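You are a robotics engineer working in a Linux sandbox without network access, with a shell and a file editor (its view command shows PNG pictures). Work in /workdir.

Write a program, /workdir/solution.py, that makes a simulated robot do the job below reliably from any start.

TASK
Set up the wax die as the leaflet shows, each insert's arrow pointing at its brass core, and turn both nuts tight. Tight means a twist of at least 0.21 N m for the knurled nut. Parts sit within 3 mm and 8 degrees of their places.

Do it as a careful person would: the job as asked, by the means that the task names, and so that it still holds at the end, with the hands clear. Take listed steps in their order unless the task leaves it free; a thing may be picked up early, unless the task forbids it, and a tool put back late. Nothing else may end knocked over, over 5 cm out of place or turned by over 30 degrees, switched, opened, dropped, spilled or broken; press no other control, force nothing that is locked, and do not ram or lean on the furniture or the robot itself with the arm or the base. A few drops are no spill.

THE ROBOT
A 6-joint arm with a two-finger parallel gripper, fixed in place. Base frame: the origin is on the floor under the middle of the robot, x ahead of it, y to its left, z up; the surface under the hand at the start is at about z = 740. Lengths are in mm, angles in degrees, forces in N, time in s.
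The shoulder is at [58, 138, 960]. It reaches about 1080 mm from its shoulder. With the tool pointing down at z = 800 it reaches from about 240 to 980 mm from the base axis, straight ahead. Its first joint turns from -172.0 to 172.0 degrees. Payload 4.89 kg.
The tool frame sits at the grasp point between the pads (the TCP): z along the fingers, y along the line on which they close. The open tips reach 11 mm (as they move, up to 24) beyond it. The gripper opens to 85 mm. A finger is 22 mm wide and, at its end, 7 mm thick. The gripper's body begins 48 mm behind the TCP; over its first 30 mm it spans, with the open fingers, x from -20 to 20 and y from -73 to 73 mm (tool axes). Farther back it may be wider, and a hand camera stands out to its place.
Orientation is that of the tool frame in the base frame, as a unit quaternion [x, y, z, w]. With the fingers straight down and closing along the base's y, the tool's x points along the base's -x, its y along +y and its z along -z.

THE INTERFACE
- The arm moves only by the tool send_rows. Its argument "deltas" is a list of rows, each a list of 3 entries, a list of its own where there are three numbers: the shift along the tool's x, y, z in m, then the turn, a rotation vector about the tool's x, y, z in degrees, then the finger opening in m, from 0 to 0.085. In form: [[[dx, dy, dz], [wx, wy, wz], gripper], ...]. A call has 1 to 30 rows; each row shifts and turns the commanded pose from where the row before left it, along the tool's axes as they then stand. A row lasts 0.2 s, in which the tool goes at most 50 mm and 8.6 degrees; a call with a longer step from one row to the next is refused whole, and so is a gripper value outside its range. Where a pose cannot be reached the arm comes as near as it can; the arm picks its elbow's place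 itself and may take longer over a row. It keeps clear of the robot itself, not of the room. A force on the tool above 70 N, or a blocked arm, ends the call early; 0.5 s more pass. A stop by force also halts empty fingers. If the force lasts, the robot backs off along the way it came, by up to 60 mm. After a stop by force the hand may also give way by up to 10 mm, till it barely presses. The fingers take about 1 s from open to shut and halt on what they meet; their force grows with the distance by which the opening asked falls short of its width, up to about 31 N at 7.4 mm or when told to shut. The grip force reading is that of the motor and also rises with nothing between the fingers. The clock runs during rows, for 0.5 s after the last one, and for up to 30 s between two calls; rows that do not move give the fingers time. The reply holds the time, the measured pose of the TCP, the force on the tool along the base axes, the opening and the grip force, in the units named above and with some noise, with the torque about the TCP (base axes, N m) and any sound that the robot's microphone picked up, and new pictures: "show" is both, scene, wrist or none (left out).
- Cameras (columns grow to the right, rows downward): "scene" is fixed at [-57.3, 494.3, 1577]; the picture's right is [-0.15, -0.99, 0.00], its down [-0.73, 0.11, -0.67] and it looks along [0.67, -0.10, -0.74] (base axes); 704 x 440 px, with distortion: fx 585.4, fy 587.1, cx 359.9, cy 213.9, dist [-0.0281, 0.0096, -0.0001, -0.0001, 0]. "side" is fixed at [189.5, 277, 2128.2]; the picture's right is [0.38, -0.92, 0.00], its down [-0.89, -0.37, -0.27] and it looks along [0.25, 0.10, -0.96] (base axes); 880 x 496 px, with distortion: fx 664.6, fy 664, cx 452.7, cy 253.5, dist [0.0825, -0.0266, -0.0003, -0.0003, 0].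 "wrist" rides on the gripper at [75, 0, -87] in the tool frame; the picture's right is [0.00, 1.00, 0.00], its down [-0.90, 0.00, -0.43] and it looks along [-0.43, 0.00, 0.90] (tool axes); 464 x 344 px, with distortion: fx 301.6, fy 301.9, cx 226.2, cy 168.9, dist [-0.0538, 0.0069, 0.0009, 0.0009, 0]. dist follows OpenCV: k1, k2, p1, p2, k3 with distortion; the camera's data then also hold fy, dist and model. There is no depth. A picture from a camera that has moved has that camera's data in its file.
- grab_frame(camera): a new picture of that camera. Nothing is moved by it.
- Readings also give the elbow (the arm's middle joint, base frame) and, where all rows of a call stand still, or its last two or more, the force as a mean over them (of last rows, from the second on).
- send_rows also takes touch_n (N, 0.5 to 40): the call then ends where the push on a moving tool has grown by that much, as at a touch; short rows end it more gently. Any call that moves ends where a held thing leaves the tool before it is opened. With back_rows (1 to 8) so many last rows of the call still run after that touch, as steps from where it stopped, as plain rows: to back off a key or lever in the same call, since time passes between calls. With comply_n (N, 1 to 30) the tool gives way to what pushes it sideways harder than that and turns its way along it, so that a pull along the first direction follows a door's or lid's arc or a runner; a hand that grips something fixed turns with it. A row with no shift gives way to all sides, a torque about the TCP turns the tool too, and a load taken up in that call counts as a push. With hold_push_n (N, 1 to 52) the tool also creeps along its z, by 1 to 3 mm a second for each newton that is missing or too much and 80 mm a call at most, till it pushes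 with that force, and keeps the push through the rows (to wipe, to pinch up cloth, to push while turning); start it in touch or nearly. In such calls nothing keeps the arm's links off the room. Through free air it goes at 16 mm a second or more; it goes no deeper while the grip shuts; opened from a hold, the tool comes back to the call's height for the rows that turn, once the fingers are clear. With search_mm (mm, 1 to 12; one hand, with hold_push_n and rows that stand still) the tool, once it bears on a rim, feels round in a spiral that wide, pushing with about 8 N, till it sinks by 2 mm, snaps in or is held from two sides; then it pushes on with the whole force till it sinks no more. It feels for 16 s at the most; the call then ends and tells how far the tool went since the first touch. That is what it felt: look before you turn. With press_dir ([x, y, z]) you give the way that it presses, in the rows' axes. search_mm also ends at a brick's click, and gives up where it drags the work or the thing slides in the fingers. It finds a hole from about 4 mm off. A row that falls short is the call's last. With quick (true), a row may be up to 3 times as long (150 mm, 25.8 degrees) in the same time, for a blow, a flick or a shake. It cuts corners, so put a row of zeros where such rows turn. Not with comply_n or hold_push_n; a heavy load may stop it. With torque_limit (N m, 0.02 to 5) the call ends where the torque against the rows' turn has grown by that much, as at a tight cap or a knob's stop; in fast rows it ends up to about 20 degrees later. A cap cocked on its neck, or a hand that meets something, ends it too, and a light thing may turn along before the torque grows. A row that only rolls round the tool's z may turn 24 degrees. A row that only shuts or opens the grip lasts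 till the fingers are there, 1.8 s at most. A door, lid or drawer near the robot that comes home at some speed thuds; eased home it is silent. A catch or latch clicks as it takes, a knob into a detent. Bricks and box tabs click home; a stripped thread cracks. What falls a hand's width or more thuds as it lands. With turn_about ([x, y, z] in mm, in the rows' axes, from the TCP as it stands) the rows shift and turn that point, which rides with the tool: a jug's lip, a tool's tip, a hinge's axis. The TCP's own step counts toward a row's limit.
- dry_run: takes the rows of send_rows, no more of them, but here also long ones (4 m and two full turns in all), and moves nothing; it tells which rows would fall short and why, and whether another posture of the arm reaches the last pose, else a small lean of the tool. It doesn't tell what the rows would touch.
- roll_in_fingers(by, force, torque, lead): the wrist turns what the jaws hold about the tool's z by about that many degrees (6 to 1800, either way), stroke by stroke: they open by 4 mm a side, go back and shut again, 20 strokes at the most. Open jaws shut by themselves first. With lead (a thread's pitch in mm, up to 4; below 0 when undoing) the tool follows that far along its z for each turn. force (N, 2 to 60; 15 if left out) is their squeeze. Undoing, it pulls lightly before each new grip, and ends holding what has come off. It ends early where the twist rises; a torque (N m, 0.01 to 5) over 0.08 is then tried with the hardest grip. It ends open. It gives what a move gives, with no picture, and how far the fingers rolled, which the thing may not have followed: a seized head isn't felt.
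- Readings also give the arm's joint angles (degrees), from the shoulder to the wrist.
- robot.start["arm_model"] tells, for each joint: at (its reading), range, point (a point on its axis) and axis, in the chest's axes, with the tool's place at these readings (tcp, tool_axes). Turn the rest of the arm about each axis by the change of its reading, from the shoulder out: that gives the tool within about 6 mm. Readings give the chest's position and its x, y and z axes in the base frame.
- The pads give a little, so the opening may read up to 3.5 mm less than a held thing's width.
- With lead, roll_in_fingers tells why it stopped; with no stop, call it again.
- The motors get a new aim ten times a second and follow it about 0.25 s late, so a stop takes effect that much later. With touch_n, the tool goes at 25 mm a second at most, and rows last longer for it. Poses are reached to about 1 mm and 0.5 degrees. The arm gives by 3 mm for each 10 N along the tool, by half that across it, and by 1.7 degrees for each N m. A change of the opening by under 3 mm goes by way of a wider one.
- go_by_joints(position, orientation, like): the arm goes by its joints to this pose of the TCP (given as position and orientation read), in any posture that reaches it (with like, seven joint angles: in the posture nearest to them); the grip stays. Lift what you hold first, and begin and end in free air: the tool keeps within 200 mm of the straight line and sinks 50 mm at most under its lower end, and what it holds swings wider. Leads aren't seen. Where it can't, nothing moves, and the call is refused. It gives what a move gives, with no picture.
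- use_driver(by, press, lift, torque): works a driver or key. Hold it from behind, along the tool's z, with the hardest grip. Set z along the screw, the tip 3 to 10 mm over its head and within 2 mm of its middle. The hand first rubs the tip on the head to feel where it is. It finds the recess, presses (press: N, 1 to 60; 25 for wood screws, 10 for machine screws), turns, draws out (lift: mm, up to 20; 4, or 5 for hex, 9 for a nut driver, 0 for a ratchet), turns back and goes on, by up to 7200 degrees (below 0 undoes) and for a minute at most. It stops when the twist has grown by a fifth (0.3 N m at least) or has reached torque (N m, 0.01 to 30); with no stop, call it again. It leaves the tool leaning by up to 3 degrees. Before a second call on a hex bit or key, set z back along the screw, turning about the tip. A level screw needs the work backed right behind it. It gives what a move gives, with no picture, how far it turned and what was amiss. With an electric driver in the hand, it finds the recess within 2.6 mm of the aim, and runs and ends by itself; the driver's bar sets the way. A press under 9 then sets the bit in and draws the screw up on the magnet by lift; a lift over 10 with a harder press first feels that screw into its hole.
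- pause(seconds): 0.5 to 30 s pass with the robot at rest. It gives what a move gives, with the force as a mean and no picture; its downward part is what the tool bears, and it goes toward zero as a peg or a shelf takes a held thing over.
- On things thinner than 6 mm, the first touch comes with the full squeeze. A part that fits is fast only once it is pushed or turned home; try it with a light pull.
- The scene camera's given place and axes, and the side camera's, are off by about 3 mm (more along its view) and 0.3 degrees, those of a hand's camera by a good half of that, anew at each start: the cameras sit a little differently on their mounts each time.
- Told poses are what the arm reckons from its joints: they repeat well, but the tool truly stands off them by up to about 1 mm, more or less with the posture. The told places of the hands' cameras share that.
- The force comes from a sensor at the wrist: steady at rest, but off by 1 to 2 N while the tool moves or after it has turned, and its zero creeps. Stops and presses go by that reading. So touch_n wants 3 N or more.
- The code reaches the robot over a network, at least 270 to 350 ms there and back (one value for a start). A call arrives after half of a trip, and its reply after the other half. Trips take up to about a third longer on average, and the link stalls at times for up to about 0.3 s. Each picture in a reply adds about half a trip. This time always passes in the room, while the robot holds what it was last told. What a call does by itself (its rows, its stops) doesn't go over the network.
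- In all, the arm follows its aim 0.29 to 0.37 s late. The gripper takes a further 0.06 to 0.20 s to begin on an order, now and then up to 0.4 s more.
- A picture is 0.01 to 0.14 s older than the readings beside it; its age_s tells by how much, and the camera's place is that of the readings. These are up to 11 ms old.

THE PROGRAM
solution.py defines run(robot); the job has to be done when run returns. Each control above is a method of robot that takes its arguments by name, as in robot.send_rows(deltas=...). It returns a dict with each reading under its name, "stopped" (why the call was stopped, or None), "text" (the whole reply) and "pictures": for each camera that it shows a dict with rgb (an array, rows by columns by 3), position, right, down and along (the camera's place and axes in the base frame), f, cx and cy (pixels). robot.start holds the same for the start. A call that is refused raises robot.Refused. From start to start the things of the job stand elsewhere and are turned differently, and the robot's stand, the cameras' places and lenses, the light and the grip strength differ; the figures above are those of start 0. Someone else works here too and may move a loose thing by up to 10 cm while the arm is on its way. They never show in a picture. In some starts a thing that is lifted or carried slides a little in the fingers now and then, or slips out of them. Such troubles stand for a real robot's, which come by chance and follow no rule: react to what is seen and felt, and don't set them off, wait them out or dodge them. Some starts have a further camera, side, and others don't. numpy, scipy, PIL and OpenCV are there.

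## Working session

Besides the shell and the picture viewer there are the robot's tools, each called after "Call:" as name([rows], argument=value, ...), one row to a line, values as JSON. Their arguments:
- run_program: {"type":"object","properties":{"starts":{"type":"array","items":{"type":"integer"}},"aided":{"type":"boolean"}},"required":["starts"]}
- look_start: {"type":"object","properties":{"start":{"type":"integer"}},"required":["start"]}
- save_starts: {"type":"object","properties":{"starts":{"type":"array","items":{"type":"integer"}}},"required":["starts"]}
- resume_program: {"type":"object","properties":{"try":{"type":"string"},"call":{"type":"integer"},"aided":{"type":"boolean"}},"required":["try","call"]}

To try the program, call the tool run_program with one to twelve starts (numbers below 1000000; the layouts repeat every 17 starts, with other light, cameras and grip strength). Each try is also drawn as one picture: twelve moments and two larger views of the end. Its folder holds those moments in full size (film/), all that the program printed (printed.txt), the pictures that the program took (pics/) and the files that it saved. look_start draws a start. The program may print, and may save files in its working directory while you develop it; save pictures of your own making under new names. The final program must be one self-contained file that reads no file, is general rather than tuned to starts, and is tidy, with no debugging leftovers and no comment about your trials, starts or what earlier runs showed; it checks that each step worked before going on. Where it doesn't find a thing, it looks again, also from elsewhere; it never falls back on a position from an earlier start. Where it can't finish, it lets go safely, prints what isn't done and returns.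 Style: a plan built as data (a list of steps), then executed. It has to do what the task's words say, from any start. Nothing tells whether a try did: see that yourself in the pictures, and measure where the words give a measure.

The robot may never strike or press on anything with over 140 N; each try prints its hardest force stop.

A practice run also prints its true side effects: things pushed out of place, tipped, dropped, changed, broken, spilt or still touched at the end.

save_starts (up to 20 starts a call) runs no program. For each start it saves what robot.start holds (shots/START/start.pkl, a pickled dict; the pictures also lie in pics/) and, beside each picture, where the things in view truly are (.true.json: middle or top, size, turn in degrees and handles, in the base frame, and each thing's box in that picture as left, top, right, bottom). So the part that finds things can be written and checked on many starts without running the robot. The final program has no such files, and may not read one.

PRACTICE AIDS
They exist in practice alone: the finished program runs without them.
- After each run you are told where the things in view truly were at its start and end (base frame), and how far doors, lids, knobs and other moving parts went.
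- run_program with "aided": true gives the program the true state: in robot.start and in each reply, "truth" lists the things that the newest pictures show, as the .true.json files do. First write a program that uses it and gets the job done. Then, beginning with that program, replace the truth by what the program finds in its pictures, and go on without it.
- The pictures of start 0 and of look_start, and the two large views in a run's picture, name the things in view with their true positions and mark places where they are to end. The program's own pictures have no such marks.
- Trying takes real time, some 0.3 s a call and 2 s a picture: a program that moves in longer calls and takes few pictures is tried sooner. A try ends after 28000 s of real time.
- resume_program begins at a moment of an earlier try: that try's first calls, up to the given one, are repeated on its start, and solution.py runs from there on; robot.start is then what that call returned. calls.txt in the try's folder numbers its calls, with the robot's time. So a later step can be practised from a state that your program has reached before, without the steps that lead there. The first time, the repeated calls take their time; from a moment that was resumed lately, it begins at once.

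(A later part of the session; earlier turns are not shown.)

```bash
cd /workdir && wc -l src/*.py && cat src/00_head.py src/10_geometry.py src/20_shapes.py
```

```text
   22 src/00_head.py
  126 src/10_geometry.py
  164 src/20_shapes.py
  386 src/30_vision.py
  125 src/40_arm.py
  225 src/50_bench.py
  208 src/60_eyes.py
  368 src/70_job.py
 1624 total
"""Sets up the wax die: cores, inserts, dowels, upper half, bush, and both nuts turned tight.

Lengths are in mm and angles in degrees. A pose is a 4 x 4 matrix in the base frame.
"""
from dataclasses import dataclass, field
from functools import cached_property, lru_cache
from itertools import product

import cv2
import numpy as np
from numpy.linalg import inv
from scipy.spatial.transform import Rotation

BENCH_Z = 740.0


class Trouble(Exception):
    """A step did not work out."""


class Missing(Trouble):
    """A part can't be found, however hard it is looked for."""


# ---------------------------------------------------------------- geometry

EX, EY, EZ = np.eye(3)
FINGERS_DOWN = np.diag([-1.0, 1.0, -1.0])
UNIT_CIRCLE = np.array([(np.cos(a), np.sin(a)) for a in np.radians(range(0, 360, 15))])
UNIT_SQUARE = np.array([(1, 1), (-1, 1), (-1, -1), (1, -1)])


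def unit(v):
    return v / np.maximum(np.linalg.norm(v, axis=-1, keepdims=True), 1e-9)


def ramp(x, zero, one):
    return np.clip((x - zero) / (one - zero), 0, 1)


def wrap(degrees):
    return (degrees + 180) % 360 - 180


def bearing(v):
    return np.degrees(np.arctan2(v[1], v[0]))


def angle(a, b):
    return np.degrees(np.arccos(np.clip(unit(a) @ unit(b), -1, 1)))


def turn(rotvec):
    """Rotation matrix of a rotation vector in degrees."""
    return cv2.Rodrigues(np.radians(np.asarray(rotvec, float)))[0]


def rotvec_of(matrix):
    return Rotation.from_matrix(matrix).as_rotvec(degrees=True)


def swing(a, b):
    """Rotation vector of the shortest turn from direction a to direction b."""
    return unit(np.cross(a, b)) * angle(a, b)


def pose_of(position=(0, 0, 0), rotation=np.eye(3)):
    pose = np.eye(4)
    pose[:3, :3], pose[:3, 3] = rotation, position
    return pose


def apply(pose, points):
    return np.asarray(points, float) @ pose[:3, :3].T + pose[:3, 3]


def local(pose, points):
    return (np.asarray(points, float) - pose[:3, 3]) @ pose[:3, :3]


def shifted(pose, shift):
    return pose_of(pose[:3, 3] + shift, pose[:3, :3])


def nudged(pose, change):
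    """The pose shifted by change[:3] and turned by change[3:], along its own axes."""
    return pose @ pose_of(change[:3], turn(change[3:]))


def apart(a, b):
    """Level distance between two poses."""
    return np.linalg.norm(a[:2, 3] - b[:2, 3])


def hand_rotation(yaw, lean=np.zeros(3)):
    """Fingers down with the hand camera facing `yaw`, then leant by a level rotation vector."""
    return turn(lean) @ turn(yaw * EZ) @ FINGERS_DOWN


def yaw_and_lean(rotation):
    lean = swing(-EZ, rotation[:, 2])
    return bearing(-(turn(-lean) @ rotation)[:, 0]), lean


class Solid:
    """A box, or a cylinder along its own z."""

    def __init__(self, size, middle=(0, 0, 0), is_round=False, frame=np.eye(4)):
        self.size = np.array(size, float)
        self.is_round = is_round
        self.pose = frame @ pose_of(middle)

    @property
    def top(self):
        return self.pose[2, 3] + self.size[2] / 2

    def at(self, frame):
        return Solid(self.size, is_round=self.is_round, frame=frame @ self.pose)

    def grown(self, margin):
        return Solid(self.size + 2 * margin, is_round=self.is_round, frame=self.pose)

    def distance(self, points):
        """Signed distance of points from the surface."""
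        p = np.abs(local(self.pose, points))
        if self.is_round:
            p = np.stack([np.hypot(p[..., 0], p[..., 1]), p[..., 2]], -1)
        q = p - self.size[-p.shape[-1]:] / 2
        return np.linalg.norm(np.maximum(q, 0), axis=-1) + np.minimum(q.max(-1), 0)

    def corners(self):
        """Points round the foot, then round the top."""
        rim = UNIT_CIRCLE if self.is_round else UNIT_SQUARE
        return apply(self.pose, np.column_stack([np.tile(rim, (2, 1)), np.repeat((-1, 1), len(rim))]) * self.size / 2)

    def skin(self, spacing):
        """Points that cover the faces of the box."""
        axes = [np.linspace(-1, 1, int(np.ceil(s / spacing)) + 1) for s in self.size]
        grid = np.stack(np.meshgrid(*axes), -1).reshape(-1, 3)
        return apply(self.pose, grid[np.abs(grid).max(1) == 1] * self.size / 2)


def clearance(points, solids, enough=40.0):
    """Least distance from the points to the solids, counted up to `enough`."""
    middle = points.mean(0)
    radius = np.linalg.norm(points - middle, axis=1).max()
    near = [s for s in solids if s.distance(middle) < radius + enough]
    return min([enough] + [s.distance(points).min() for s in near])


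# ---------------------------------------------------------------- shapes of the things

def circle(x, y, diameter):
    return UNIT_CIRCLE * diameter / 2 + (x, y)


def oblong(x, y, length, width):
    return UNIT_SQUARE * (length / 2, width / 2) + (x, y)


def both_ways(*outlines):
    return tuple(side * outline for outline in outlines for side in (1, -1))


def cylinder(diameter, height, middle=(0, 0, 0)):
    return Solid((diameter, diameter, height), middle, is_round=True)


@dataclass(frozen=True, eq=False)
class Kind:
    """A sort of thing. Its frame sits in its middle, with z up when it stands upright."""
    name: str
    size: tuple
    colour: str
    solids: tuple           # the first is the one that bears the top face
    marks: tuple = ()       # outlines on the top face
    bevel: float = 0.0
    bite: float = 0.0       # how far the fingertips reach below the top
    tumbles: tuple = ()     # turns from upright in which it can also rest
    reversible: bool = False  # alike at both ends
    count: int = 2

    @property
    def height(self):
        return self.size[2]

    @property
    def is_round(self):
        return self.solids[0].is_round


CORE = Kind("ring core", (20, 20, 34), "brass", (cylinder(20, 34),),
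            bevel=1.7, bite=14, tumbles=(90 * EY,), reversible=True)
INSERT = Kind("head insert", (18, 10, 32), "copper", (Solid((18, 10, 32)),),
              marks=(np.array([[0, 4.4], [-6.3, -3.8], [6.3, -3.8]]),),
              bevel=0.5, bite=12, tumbles=(90 * EX, 90 * EY))
DOWEL = Kind("guide dowel", (8, 8, 32), "black", (cylinder(8, 32),),
             bevel=1.3, bite=11, tumbles=(90 * EY,), reversible=True)
BUSH = Kind("nozzle bush", (22, 22, 24), "brass",
            (cylinder(22, 12, (0, 0, 6)), cylinder(10, 12, (0, 0, -6))),
            marks=(circle(0, 0, 13),), bevel=1.4, bite=10, tumbles=(62 * EY, 90 * EY, 180 * EY), count=1)
NUT = Kind("knurled nut", (28, 28, 16), "steel", (cylinder(27.5, 16),),
           marks=(circle(0, 0, 8.4),), bite=12, tumbles=(90 * EY,), reversible=True)
UPPER_HALF = Kind("upper die half", (164, 54, 16), "blue", (Solid((164, 54, 16)),),
                  marks=(circle(0, 0, 10.4),) + both_ways(
                      circle(25, 0, 20.8), oblong(25, 18.25, 19, 11), circle(-47, 16, 9),
                      circle(68, 0, 9.4)), bite=12, count=1)
PARTS = (CORE, INSERT, DOWEL, UPPER_HALF, BUSH, NUT)
DIE = Kind("lower die half", (164, 54, 30), "steel",
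           (Solid((164.4, 54.4, 22), (0, 0, 4)), Solid((220, 96, 8), (0, 0, -11)),
            cylinder(8, 34, (68, 0, 32)), cylinder(8, 34, (-68, 0, 32)),
            *(cylinder(9, 3, (x, y, -5.5)) for x in (-99, 99) for y in (-37, 37))),
           marks=both_ways(circle(25, 0, 24.2), oblong(25, 18.25, 18.4, 10.4), circle(-47, 16, 8.2)))
BLOCK = Kind("parts block", (210, 104, 18), "wood", (Solid((210, 104, 18)),))
UPRIGHT = (np.zeros(3),)
BLOCK_HOLE_DEPTH = 12
LEAFLET_WIDTH = 420
LEAFLET_SOLIDS = (Solid((LEAFLET_WIDTH + 20, 120, 300), (0, 60, 150), frame=pose_of(rotation=turn(-27 * EX))),
                  Solid((LEAFLET_WIDTH + 20, 80, 265), (0, 170, 132)))


@dataclass(eq=False)
class Thing:
    kind: Kind
    pose: np.ndarray
    sunk: float = 0.0       # length of its foot that is hidden in a hole
    score: float = 0.0      # how well the pictures bear it out, 0 to 1

    @property
    def middle(self):
        return self.pose[:3, 3]

    @property
    def tilt(self):
        return angle(self.pose[:3, 2], EZ)

    def moved_to(self, pose):
        return Thing(self.kind, pose, self.sunk, self.score)

    def solids(self):
        """Its solids in the base frame, without what is sunk."""
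        result = []
        for solid in self.kind.solids:
            x, y, z = solid.pose[:3, 3]
            top = z + solid.size[2] / 2
            foot = max(z - solid.size[2] / 2, self.sunk - self.kind.height / 2)
            if top > foot + 0.1:
                size = (*solid.size[:2], top - foot)
                result.append(Solid(size, (x, y, (top + foot) / 2), solid.is_round, self.pose))
        return result

    def overlaps(self, things):
        return any(solid.distance(self.middle) < 2.5 for thing in things for solid in thing.solids())

    def on_top(self, outline):
        return apply(self.pose, np.c_[outline, np.full(len(outline), self.kind.height / 2)])

    def shows_top(self, eye):
        return angle(local(self.pose, eye) - self.kind.height / 2 * EZ, EZ) < 80

    def lowest(self):
        return min(solid.corners()[:, 2].min() for solid in Thing(self.kind, self.pose).solids())

    def edges(self, eye, top_only=False):
        """Points, directions and weights along the edges that face the eye."""
        lines = []
        for solid in self.solids()[:1 if top_only else None]:
            slim = solid.size - (0, 0, min(2 * self.kind.bevel, solid.size[2] - 0.05))
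            foot, top = np.split(Solid(slim, is_round=solid.is_round, frame=solid.pose).corners(), 2)
            axis = solid.pose[:3, 2]
            following = np.roll(np.arange(len(top)), -1)
            side_seen = (np.cross(top[following] - top, axis) * (eye - top)).sum(1) > 0
            for i, j in enumerate(following):
                if side_seen[i] or (eye - top[i]) @ axis > 0:
                    lines.append((top[i], top[j], 1.0))
                if top_only:
                    continue
                if side_seen[i] or (eye - foot[i]) @ axis < 0:
                    lines.append((foot[i], foot[j], 0.3 if self.tilt < 30 else 1.0))
                if side_seen[i] != side_seen[j]:
                    lines.append((foot[j], top[j], 0.7))
        if self.shows_top(eye):
            for mark in map(self.on_top, self.kind.marks):
                lines += [(a, b, 1.0) for a, b in zip(mark, np.roll(mark, -1, 0))]
        rows = []
        for a, b, weight in lines:
            length = np.linalg.norm(b - a)
            count = int(np.clip(length / 2, 1, 30))
            rows += [(*(a + (b - a) * k / (count + 1)), *((b - a) / length), weight)
                     for k in range(1, count + 1)]
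        rows = np.array(rows)
        return rows[:, :3], rows[:, 3:6], rows[:, 6]


def tip_reach(opening):
    """How far the fingertips stand beyond the TCP."""
    return min(24.0, np.sqrt(57.15 ** 2 - (opening / 2 - 4.9) ** 2) - 32)


def hand_solids(opening):
    """Fingers, gripper body and hand camera in the tool frame; the first six are the fingers."""
    tip, inner = tip_reach(opening), opening / 2
    fingers = [Solid((width, thickness, length), (0, side * (inner + thickness / 2), tip - back))
               for width, thickness, length, back in ((22, 7, 14, 7), (22, 14, 26, 25), (40, 32, 30, 53))
               for side in (1, -1)]
    return fingers + [Solid((40, 146, 30), (0, 0, -63)), Solid((84, 130, 60), (0, 0, -108)),
                      Solid((100, 100, 170), (0, 0, -220)), Solid((65, 50, 50), (72, 0, -100))]


@lru_cache(None)
def hand_points(opening):
    return np.vstack([s.skin(max(4, s.size.min() / 4)) for s in hand_solids(opening)])
```

```bash
cd /workdir && cat src/30_vision.py src/40_arm.py
```

```text
# ---------------------------------------------------------------- seeing

MAT_TINT = np.array([-0.60, -0.15])     # log(red / green) and log(blue / green) of the bench mat
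CELL = 4.0                              # of plans of the bench


@dataclass
class Camera:
    """What has been learnt about a camera: its colour cast and how it really sits on its mount."""
    cast: np.ndarray = None
    mount: np.ndarray = field(default_factory=lambda: np.zeros(6))


class View:
    """One picture, with its geometry and its maps of colours."""

    def __init__(self, picture, camera, fingers=()):
        self.camera = camera
        self.fingers = fingers
        self.rgb = np.asarray(picture["rgb"])
        axes = np.array([picture["right"], picture["down"], picture["along"]], float).T
        self.told = pose_of(picture["position"], Rotation.from_matrix(axes).as_matrix())
        self.focus = np.array([picture["f"], picture.get("fy", picture["f"])], float)
        self.centre = np.array([picture["cx"], picture["cy"]], float)
        self.distortion = np.array(picture.get("dist", np.zeros(5)), float)
        self.smooth = cv2.GaussianBlur(self.rgb.astype(np.float32), (0, 0), 0.8)

    @property
    def pose(self):
        return nudged(self.told, self.camera.mount)

    @property
    def eye(self):
        return self.pose[:3, 3]

    def project(self, points):
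        p = local(self.pose, points)
        x, y = (np.clip(p[..., i] / np.maximum(p[..., 2], 1.0), -2, 2) for i in (0, 1))
        k1, k2, p1, p2, k3 = self.distortion
        r = x * x + y * y
        gain = 1 + r * (k1 + r * (k2 + r * k3))
        return np.stack([x * gain + 2 * p1 * x * y + p2 * (r + 2 * x * x),
                         y * gain + 2 * p2 * x * y + p1 * (r + 2 * y * y)], -1) * self.focus + self.centre

    def point_at(self, pixel, z):
        """Where the ray of a pixel meets the height z."""
        plain = ((pixel - self.centre) / self.focus).reshape(1, 1, 2)
        ray = self.pose[:3, :3] @ np.append(cv2.undistortPoints(plain, np.eye(3), self.distortion), 1)
        return self.eye + ray * (z - self.eye[2]) / min(ray[2], -0.05)

    def scale(self, point):
        """Pixels for each mm at a point."""
        return self.focus[0] / max(local(self.pose, point)[2], 1.0)

    def paint(self, canvas, points, origin=(0, 0), value=1):
        hull = cv2.convexHull(np.round((self.project(points) - origin) * 16).astype(np.int32))
        return cv2.fillConvexPoly(canvas, hull, value, shift=4)

    def read(self, image, points):
        return sample(image, self.project(points))

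    @cached_property
    def free(self):
        """1 where the picture isn't covered by the fingers."""
        free = np.zeros(self.rgb.shape[:2], np.float32)
        free[3:-3, 3:-3] = 1
        for solid in self.fingers:
            self.paint(free, solid.grown(1).corners(), value=0)
        return free

    def tint(self):
        level = np.log(self.smooth + 6)
        return level[..., ::2] - level[..., 1:2]

    def mat_cast(self):
        """The colour cast as judged from the mat."""
        tint = self.tint()
        green = (np.abs(tint - MAT_TINT) < (0.3, 0.17)).all(-1)
        return np.median(tint[green], 0) - MAT_TINT if green.sum() > 500 else np.zeros(2)

    @cached_property
    def maps(self):
        """For each material, how much each pixel looks like it, 0 to 1."""
        cast = self.mat_cast() if self.camera.cast is None else self.camera.cast
        red, blue = np.moveaxis(self.tint() - cast.astype(np.float32), -1, 0)
        mat = ramp(red, -0.25, -0.4) * ramp(blue, 0.1, 0.02) * ramp(blue, -0.36, -0.27)
        level = np.log(self.smooth.max(-1) + 6)
        level -= np.median(level[mat > 0.5] if (mat > 0.5).sum() > 500 else level)
        grey = ramp(np.hypot(red, blue), 0.3, 0.15)
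        white = ramp(np.hypot(red, blue), 0.45, 0.25) * ramp(level, 0.1, 0.35)
        span = int(7 * self.focus[0] / max(self.eye[2] - BENCH_Z - 30, 90))
        disc = cv2.getStructuringElement(cv2.MORPH_ELLIPSE, (2 * span + 1,) * 2)
        dip = cv2.morphologyEx(level, cv2.MORPH_BLACKHAT, disc)
        wood = ramp(np.hypot(red - 0.3, blue + 0.38), 0.22, 0.14)
        copper = ramp(red, 0.38, 0.48) * ramp(red + blue, -0.4, -0.25)
        shaded_copper = ramp(red, -0.3, -0.15) * ramp(blue, -0.18, -0.28) * (1 - wood)
        return {
            "mat": mat * ramp(level, -0.8, -0.5),
            "brass": ramp(blue, -0.42, -0.6) * ramp(red + blue, -0.25, -0.45),
            "copper": np.maximum.reduce([copper, white * cv2.dilate(copper, disc),
                                         shaded_copper * cv2.dilate(copper, np.ones((6 * span + 1,) * 2))]),
            "black": ramp(dip, 0.12, 0.45) * ramp(level, -0.1, -0.4) * ramp(np.abs(blue + 0.05), 0.3, 0.2),
            "steel": grey * ramp(level, -0.3, -0.05),
            "plate": grey * ramp(level, 0.1, -0.15),
            "blue": ramp(blue, 0.1, 0.25) * ramp(red, -0.1, -0.25),
            "wood": wood,
            "white": white,
            "hole": ramp(dip, 0.15, 0.45),
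            "level": level,
        }


def sample(image, pixels, how=cv2.INTER_LINEAR):
    flat = np.atleast_2d(pixels).astype(np.float32)
    flat = flat.reshape(-1, flat.shape[-2], 2)
    return cv2.remap(image, flat, None, how).reshape(pixels.shape[:-1] + image.shape[2:])


def hidden(points, eye, solids):
    """Which of the points lie behind one of the solids."""
    steps = np.r_[1.5:20:2, 22:70:4]
    path = points[:, None] + unit(eye - points)[:, None] * steps[:, None]
    result = np.zeros(len(points), bool)
    for solid in solids:
        if solid.distance(points).min() < 50:
            result |= (solid.distance(path) < -0.6).any(1)
    return result


def match_edges(thing, view, reach, others=(), top_only=False):
    """Seeks each edge of a thing across its line in the picture, up to `reach` mm either way.

    Gives the edge points in the thing's frame, the pixels found, the directions of search,
    the weights of the points and how distinct each edge is.
    """
    points, along, weight = thing.edges(view.eye, top_only)
    weight = weight * (view.read(view.free, points) > 0.99)
    weight *= ~hidden(points, view.eye, list(others) + (thing.solids() if len(thing.kind.solids) > 1 else []))
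    pixels = view.project(points)
    across = unit(view.project(points + 0.1 * along) - pixels)[:, ::-1] * (1, -1)
    reach = max(2.0, reach * view.scale(thing.middle))
    steps = np.arange(-round(2 * reach) - 3, round(2 * reach) + 4) / 2
    profile = sample(view.smooth, pixels[:, None] + across[:, None] * steps[:, None], cv2.INTER_CUBIC)
    slope = np.linalg.norm(profile[:, 4:] - profile[:, :-4], axis=2)
    before, at, after = slope[:, :-2], slope[:, 1:-1], slope[:, 2:]
    steps = steps[3:-3]
    peaks = at * (at >= before) * (at >= after)
    best = np.arange(len(points)), (np.sqrt(peaks) * np.exp(-0.5 * (steps / reach) ** 2)).argmax(1)
    bend = np.maximum(2 * at[best] - before[best] - after[best], 1e-6)
    offset = steps[best[1]] + np.clip((after[best] - before[best]) / bend, -1, 1) / 4
    distinct = ramp(peaks[best] / np.sqrt(np.abs(profile).mean((1, 2)) + 10), 0.4, 1.4)
    return local(thing.pose, points), pixels + across * offset[:, None], across, weight, distinct


def fit(thing, views, slack, reaches=(2.5, 1.5, 0.8), others=(), top_only=False, camera=None):
    """The thing, moved so that its edges lie on those in the views.

    `slack` tells how far it may be expected to shift along and turn about its own axes.
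    With `camera`, that camera's seat on its mount is fitted too.
    """
    spread = np.r_[slack, (2, 2, 3, 0.2, 0.2, 0.2) if camera else ()]
    state = np.r_[np.zeros(6), camera.mount if camera else ()] / spread

    def posed(values):
        if camera:
            camera.mount = values[6:] * spread[6:]
        return nudged(thing.pose, values[:6] * spread[:6])

    def misses(values, matches):
        pose = posed(values)
        return np.concatenate([((view.project(apply(pose, points)) - found) * across).sum(1)
                               for view, (points, found, across, _, _) in zip(views, matches)])

    for reach in reaches:
        current = thing.moved_to(posed(state))
        matches = [match_edges(current, view, reach, others, top_only) for view in views]
        weight = np.concatenate([m[3] * m[4] for m in matches])
        tolerance = max(0.5, 0.4 * reach * np.mean([view.scale(thing.middle) for view in views]))
        for _ in range(3):
            miss = misses(state, matches)
            slopes = np.array([misses(state + 1e-3 * e, matches) - miss for e in np.eye(len(state))]) / 1e-3
            trust = weight / (1 + (miss / tolerance) ** 2) / (2 * tolerance) ** 2
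            state = state - np.linalg.solve((slopes * trust) @ slopes.T + np.eye(len(state)),
                                            (slopes * trust) @ miss + state)
    return thing.moved_to(posed(state))


def likeness(thing, view, spots):
    """How well the colours of a view suit the thing with its middle at each of the spots."""
    kind = thing.kind
    scale = view.scale(thing.middle)
    rim = max(2, round(2.5 * scale))
    origin = view.project(thing.middle)
    outlines = [solid.corners() for solid in thing.solids()]
    if kind is NUT and thing.tilt < 30:     # its flanks mirror the mat
        outlines = [np.split(outlines[0], 2)[1]]
    half = int(min(np.abs(view.project(np.vstack(outlines)) - origin).max(), 300)) + rim + 2
    body = np.zeros((2 * half + 1,) * 2, np.float32)
    for outline in outlines:
        view.paint(body, outline, origin - half)
    surround = cv2.dilate(body, cv2.getStructuringElement(cv2.MORPH_ELLIPSE, (2 * rim + 1,) * 2)) - body
    holes = np.zeros_like(body)
    if kind in (NUT, UPPER_HALF) and thing.shows_top(view.eye):
        for mark in kind.marks:
            if np.ptp(mark[:, 0]) < 12:
                view.paint(holes, thing.on_top(0.7 * mark + 0.3 * mark.mean(0)), origin - half)
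            view.paint(body, thing.on_top(mark), origin - half, 0)
    pixels = np.clip(view.project(spots), 0, view.rgb.shape[1::-1])
    corner = np.floor(pixels.reshape(-1, 2).min(0))
    size = tuple(int(s) for s in np.ptp(pixels.reshape(-1, 2), axis=0) + 2 * half + 3)

    def share(image, region):
        window = cv2.warpAffine(image, np.c_[np.eye(2), half - corner], size)
        total = cv2.matchTemplate(window, region, cv2.TM_CCORR)
        return np.clip(sample(total, pixels - corner) / max(region.sum(), 1), 0, 1)

    colour = view.maps[kind.colour] * view.free
    result = share(colour, body) / np.maximum(share(view.free, body), 0.4) * (1 - share(colour, surround))
    return result * np.sqrt(share(view.maps["hole"], holes)) if holes.any() else result


def with_arrow(insert, views):
    """The insert, turned over within its own outline so that its arrow is where the views show it."""
    def evidence(thing):
        arrow = INSERT.marks[0]
        inside = np.array([w for w in product(range(1, 7), repeat=3) if sum(w) == 8]) / 8 @ arrow
        total = 0.0
        for view in views:
            facing = max(0.0, unit(view.eye - thing.middle) @ thing.pose[:3, 2] - 0.1)
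            points = thing.on_top(inside)
            total += facing * np.mean((view.read(view.maps["white"], points) - 0.25) * view.read(view.free, points))
        return total

    turns = (0 * EZ, 180 * EX, 180 * EY, 180 * EZ)
    return max((insert.moved_to(insert.pose @ pose_of(rotation=turn(t))) for t in turns), key=evidence)


def has_funnel(thing, views):
    """Whether the top of a brass part is hollow, as the bush's is, or flat, as a core's."""
    points = thing.on_top(np.vstack([circle(0, 0, d) for d in (3, 6, 9, 12)]))
    swings = [np.std(view.read(view.maps["level"], points)) + 2 * np.std(view.read(view.tint(), points)[:, 0])
              for view in views]
    return np.median(swings) > 0.1


def edge_support(thing, views, others=(), top_only=False):
    """The share of a thing's edges that the views show in their places."""
    shares = []
    for view in views:
        points, found, _, weight, distinct = match_edges(thing, view, 1.5, others, top_only)
        miss = np.linalg.norm(view.project(apply(thing.pose, points)) - found, axis=1)
        allowed = max(1.0, 0.6 * view.scale(thing.middle))
        shares.append((weight * distinct * ramp(miss, 2 * allowed, allowed)).sum() / max(weight.sum(), 3))
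    return np.mean(shares)


def top_colour(thing, views):
    """How much of a thing's top face has its colour."""
    points = thing.on_top(circle(0, 0, 0.75) * thing.kind.size[:2])
    return np.mean([view.read(view.maps[thing.kind.colour], points) for view in views])


def judged(thing, views, others):
    """The thing with its score: how far the views bear out its edges and colours, and whether it has room."""
    edges = np.array([edge_support(thing, [view], others) for view in views])
    colours = np.array([likeness(thing, view, thing.middle[None])[0] for view in views])
    score = np.mean(np.sqrt(edges) * colours) + np.clip(0.4 * (edges.mean() - 0.68), -0.05, 0.1)
    score *= ramp(clearance(np.vstack([solid.corners() for solid in thing.solids()]), others), -4, -1.5)
    if thing.kind in (CORE, BUSH) and thing.tilt < 30 and has_funnel(thing, views) != (thing.kind is BUSH):
        score *= 0.45
    return Thing(thing.kind, thing.pose, thing.sunk, float(score))


def surface_under(spots, solids):
    """Height of the bench, or of the highest of the solids, under each of the spots."""
    heights = np.full(spots.shape[:-1], BENCH_Z)
    for solid in solids:
        inside = solid.distance(spots * (1, 1, 0) + solid.pose[2, 3] * EZ) < 0
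        heights = np.where(inside, np.maximum(heights, solid.top), heights)
    return heights


def recognise(kind, guess, views, floors, others, tumbles):
    """The likeliest pose of a part near a guess, turned from upright in one of the given ways.

    `floors` maps each solid that it may rest on to the depth of that solid's holes.
    """
    offsets = np.arange(-24.0, 25.0)
    grid = np.stack(np.meshgrid(offsets, offsets, [0.0]), -1)[:, :, 0]
    surface = surface_under(guess + grid, floors)
    rests = [(level, 0.0) for level in np.unique(surface)]
    rests += [(solid.top, depth) for solid, depth in floors.items() if depth and solid.top in surface]
    trials = []
    for tumble, (level, sunk) in product(tumbles, rests):
        on_end = abs(turn(tumble)[2, 2]) > 0.99
        if sunk and (not on_end or kind in (NUT, UPPER_HALF)):
            continue
        step = 360 if on_end and kind.is_round else 4 if kind is UPPER_HALF else 15
        for yaw in range(0, 360 if kind is BUSH else 180, step):
            thing = Thing(kind, pose_of((*guess[:2], 0), turn(yaw * EZ) @ turn(tumble)), sunk)
            thing.pose[2, 3] = level - sunk - thing.lowest()
            scores = np.mean([likeness(thing, view, thing.middle + grid) for view in views], 0)
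            scores *= surface == level
            shift = grid.reshape(-1, 3)[scores.argmax()]
            trials.append((Thing(kind, shifted(thing.pose, shift), sunk, scores.max()), on_end))
    results = []
    for thing, on_end in sorted(trials, key=lambda trial: -trial[0].score)[:3]:
        if kind is INSERT:
            thing = with_arrow(thing, views)
        lean = 0.3 if on_end else 8
        slack = (3, 3, 1 if on_end else 3, lean, lean, 0.1 if kind.is_round else 8)
        if thing.score > 0.1:
            thing = judged(fit(thing, views, slack, (3, 2, 1.5, 0.8), others), views, others)
        results.append(thing)
    return best_scored(results)


def best_scored(things):
    return max(things, key=lambda thing: thing.score)


def sightings(view, material, least, most, height):
    """Places, at a height over the bench, of the patches of a material with an area in the given range."""
    mask = (view.maps[material] * view.free > 0.5).astype(np.uint8)
    _, _, stats, middles = cv2.connectedComponentsWithStats(cv2.morphologyEx(mask, cv2.MORPH_OPEN, np.ones((2, 2))))
    places = [view.point_at(middle, BENCH_Z + height) for middle in middles[1:]]
    return [place for place, area in zip(places, stats[1:, cv2.CC_STAT_AREA])
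            if least < area / view.scale(place) ** 2 < most]


def bench_grid(middle, extent):
    steps = np.arange(-extent, extent, CELL)
    return np.stack(np.meshgrid(middle[0] + steps, middle[1] + steps, [BENCH_Z]), -1)[:, :, 0]


def plan_of(views, material, grid):
    """How much each point of a grid looks like a material, over the views that show it."""
    seen = sum(view.read(view.free, grid) for view in views)
    return sum(view.read(view.maps[material] * view.free, grid) for view in views) / np.maximum(seen, 1)


class Mat:
    """The open mat: what is green, with the small things and the job's own solids on it."""

    def __init__(self, views, middle, solids):
        grid = bench_grid(middle, 760)
        mask = np.any([plan_of(views, "mat", grid) > 0.5] + [s.distance(grid) < 20 for s in solids], 0)
        mask = mask.astype(np.uint8)
        for operation, width in ((cv2.MORPH_OPEN, 20), (cv2.MORPH_CLOSE, 100)):
            disc = cv2.getStructuringElement(cv2.MORPH_ELLIPSE, (int(width / CELL),) * 2)
            mask = cv2.morphologyEx(mask, operation, disc)
        self.corner = grid[0, 0, :2]
        self.depths = cv2.distanceTransform(mask, cv2.DIST_L2, 3) * CELL

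    def depth(self, point):
        """How far a point lies within the mat."""
        return float(sample(self.depths, (point[:2] - self.corner) / CELL))


def find_pattern(views, patches, yaws, middle, extent):
    """Seeks a pattern of oblong patches of colour on the bench; gives its score and pose.

    A patch is (material, height, outer size, inner size left out, offset across).
    """
    grid = bench_grid(middle, extent)
    plans = [plan_of(views, material, grid + height * EZ) for material, height, *_ in patches]
    best = (0.0, np.eye(4))
    for yaw in yaws:
        scores = 1.0
        for plan, (_, _, outer, inner, offset) in zip(plans, patches):
            n = int((np.hypot(*outer) / 2 + abs(offset)) / CELL) + 1
            cells = np.stack(np.meshgrid(*[np.arange(-n, n + 1) * CELL] * 2), -1)
            spans = 2 * np.abs(cells @ turn(yaw * EZ)[:2, :2] - (0, offset))
            kernel = ((spans < outer).all(-1) & ~(spans < inner).all(-1)).astype(np.float32)
            scores = scores * cv2.filter2D(plan, -1, kernel / kernel.sum(), borderType=cv2.BORDER_CONSTANT)
        if scores.max() > best[0]:
            best = (scores.max(), pose_of(grid.reshape(-1, 3)[scores.argmax()], turn(yaw * EZ)))
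    return best


DIE_PATTERN = (("steel", 30, (160, 50), (0, 0), 0), ("plate", 8, (216, 92), (160, 50), 0),
               ("mat", 4, (280, 160), (240, 120), 0))
BLOCK_PATTERN = (("wood", 18, (210, 104), (0, 0), 0), ("mat", 9, (260, 154), (226, 120), 0))
LEAFLET_PATTERN = (("white", 0, (LEAFLET_WIDTH, 16), (0, 0), 8), ("mat", 0, (LEAFLET_WIDTH, 16), (0, 0), -8))


# ---------------------------------------------------------------- the arm

JOINT_MARGINS = np.array([8, 8, -1, 16, 8, 8, 10])


class Arm:
    """Moves the tool to poses in the base frame and keeps the latest reading."""

    def __init__(self, robot):
        self.robot = robot
        self.reading = robot.start
        self.opening = 85.0
        self.model = {key: np.array(value, float) for key, value in robot.start["arm_model"].items()}
        self.chest = pose_of(robot.start["chest position"], np.array(robot.start["chest axes"]).T)
        self.home = pose_of(self.model["tcp"], Rotation.from_matrix(self.model["tool_axes"].T).as_matrix())

    @property
    def pose(self):
        return pose_of(self.reading["position"], Rotation.from_quat(self.reading["orientation"]).as_matrix())

    def outward(self, point):
        """Level direction from the first joint to a point."""
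        return unit((point - apply(self.chest, self.model["point"][0])) * (1, 1, 0))

    def posture(self, pose):
        """Joint angles and joint places for a pose, or None if it is out of reach."""
        model, goal = self.model, inv(self.chest) @ pose
        change = np.zeros(len(model["at"]))
        change[0] = wrap(bearing(goal[:3, 3] - model["point"][0]) - bearing(model["tcp"] - model["point"][0]))
        change[-1] = change[0] - yaw_and_lean(goal[:3, :3])[0] + yaw_and_lean(self.home[:3, :3])[0]
        for _ in range(30):
            frame, axes, places = np.eye(4), [], []
            for axis, point, amount in zip(model["axis"], model["point"], change):
                axes.append(frame[:3, :3] @ axis)
                places.append(apply(frame, point))
                rotation = turn(axis * amount)
                frame = frame @ pose_of(point - rotation @ point, rotation)
            tool = frame @ self.home
            miss = np.r_[(goal - tool)[:3, 3] / 300, np.radians(rotvec_of(goal[:3, :3] @ tool[:3, :3].T))]
            if np.abs(miss).max() < 1e-3:
                centre = model["range"].mean(1)
                return centre + wrap(model["at"] + change - centre), apply(self.chest, places)
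            slopes = np.c_[np.cross(axes, tool[:3, 3] - places) / 300, axes]
            step = np.degrees(slopes @ np.linalg.solve(slopes.T @ slopes + 1e-3 * np.eye(6), miss))
            change += step / max(1, np.abs(step).max() / 20)
        return None

    def reaches(self, pose, caution=1.0):
        """Whether a pose lies within the joints' ranges, with the wrist well above the bench."""
        posture = self.posture(pose)
        if posture is None:
            return False
        angles, places = posture
        low, high = self.model["range"].T
        room = np.minimum(angles - low, high - angles)
        return bool((room > caution * JOINT_MARGINS).all() and 25 < angles[5] < 155
                    and places[3:, 2].min() > BENCH_Z + 120)

    def path(self, start, goal, pace=45.0):
        """Poses row by row on the straight way; the hand turns the way round that its last joint allows."""
        ends = []
        for pose in (start, goal):
            yaw, lean = yaw_and_lean(pose[:3, :3])
            ahead = bearing(self.outward(pose[:3, 3])) - 11
            ends.append(np.r_[pose[:3, 3], ahead + wrap(yaw - ahead), lean])
        span = ends[1] - ends[0]
        rows = int(max(np.linalg.norm(span[:3]) / pace, (abs(span[3]) + np.linalg.norm(span[4:])) / 8)) + 1
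        stations = np.linspace(*ends, rows + 1)[1:]
        return [pose_of(s[:3], hand_rotation(s[3], s[4:])) for s in stations]

    def move(self, *goals, pace=45.0, still=1, **options):
        """Goes through the goals at `pace` mm a row. Gives the reason for a stop, or None."""
        rows, pose = [], self.pose
        for goal in goals:
            for station in self.path(pose, goal, pace):
                step = inv(pose) @ station
                step = np.round(np.r_[step[:3, 3], rotvec_of(step[:3, :3])], 1)
                pose = nudged(pose, step)
                rows.append(step)
        return self.send(rows + [np.zeros(6)] * still, **options)

    def send(self, rows, **options):
        for first in range(0, len(rows), 30):
            deltas = [[(row[:3] / 1000).tolist(), row[3:].tolist(), self.opening / 1000]
                      for row in rows[first:first + 30]]
            self.reading = self.robot.send_rows(deltas=deltas, **options)
            if self.reading["stopped"]:
                break
        return self.reading["stopped"]

    def roll(self, degrees):
        """Turns the tool a little about its own z; gives the twist that the wrist then reads at rest."""
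        self.send([np.r_[0, 0, 0, degrees * EZ]] + [np.zeros(6)] * 2)
        return -np.dot(self.reading["ft_torque"], self.pose[:3, 2])

    def move_freely(self, *goals, **options):
        stopped = self.move(*goals, **options)
        if stopped:
            raise Trouble(f"a move {stopped.split(';')[0]}")

    def lower(self, depth, pace, touch):
        """Goes straight down; tells whether something was met."""
        return bool(self.move(shifted(self.pose, -depth * EZ), pace=pace, still=0, touch_n=touch))

    def lift(self, height, pace=10.0):
        self.move_freely(shifted(self.pose, height * EZ), pace=pace, still=0)

    def grip(self, opening, still=3):
        self.opening = float(np.clip(opening, 0, 85))
        self.move(still=still)

    def settle(self, goal, point=np.zeros(3)):
        """Trims the pose till a point of the tool is at the goal's, as near as the arm's steps allow."""
        for _ in range(4):
            pose = self.pose
            twist = rotvec_of(goal[:3, :3] @ pose[:3, :3].T)
            twist *= 0.8 * (np.abs(twist) > 0.35)
            rotation = turn(twist) @ pose[:3, :3]
            miss = apply(goal, point) - apply(pose_of(pose[:3, 3], rotation), point)
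            shift = np.round(miss) * (np.abs(miss) > (0.56, 0.56, 1.0))
            if not (twist.any() or shift.any()):
                return
            self.move_freely(pose_of(pose[:3, 3] + shift, rotation), pace=5)
```

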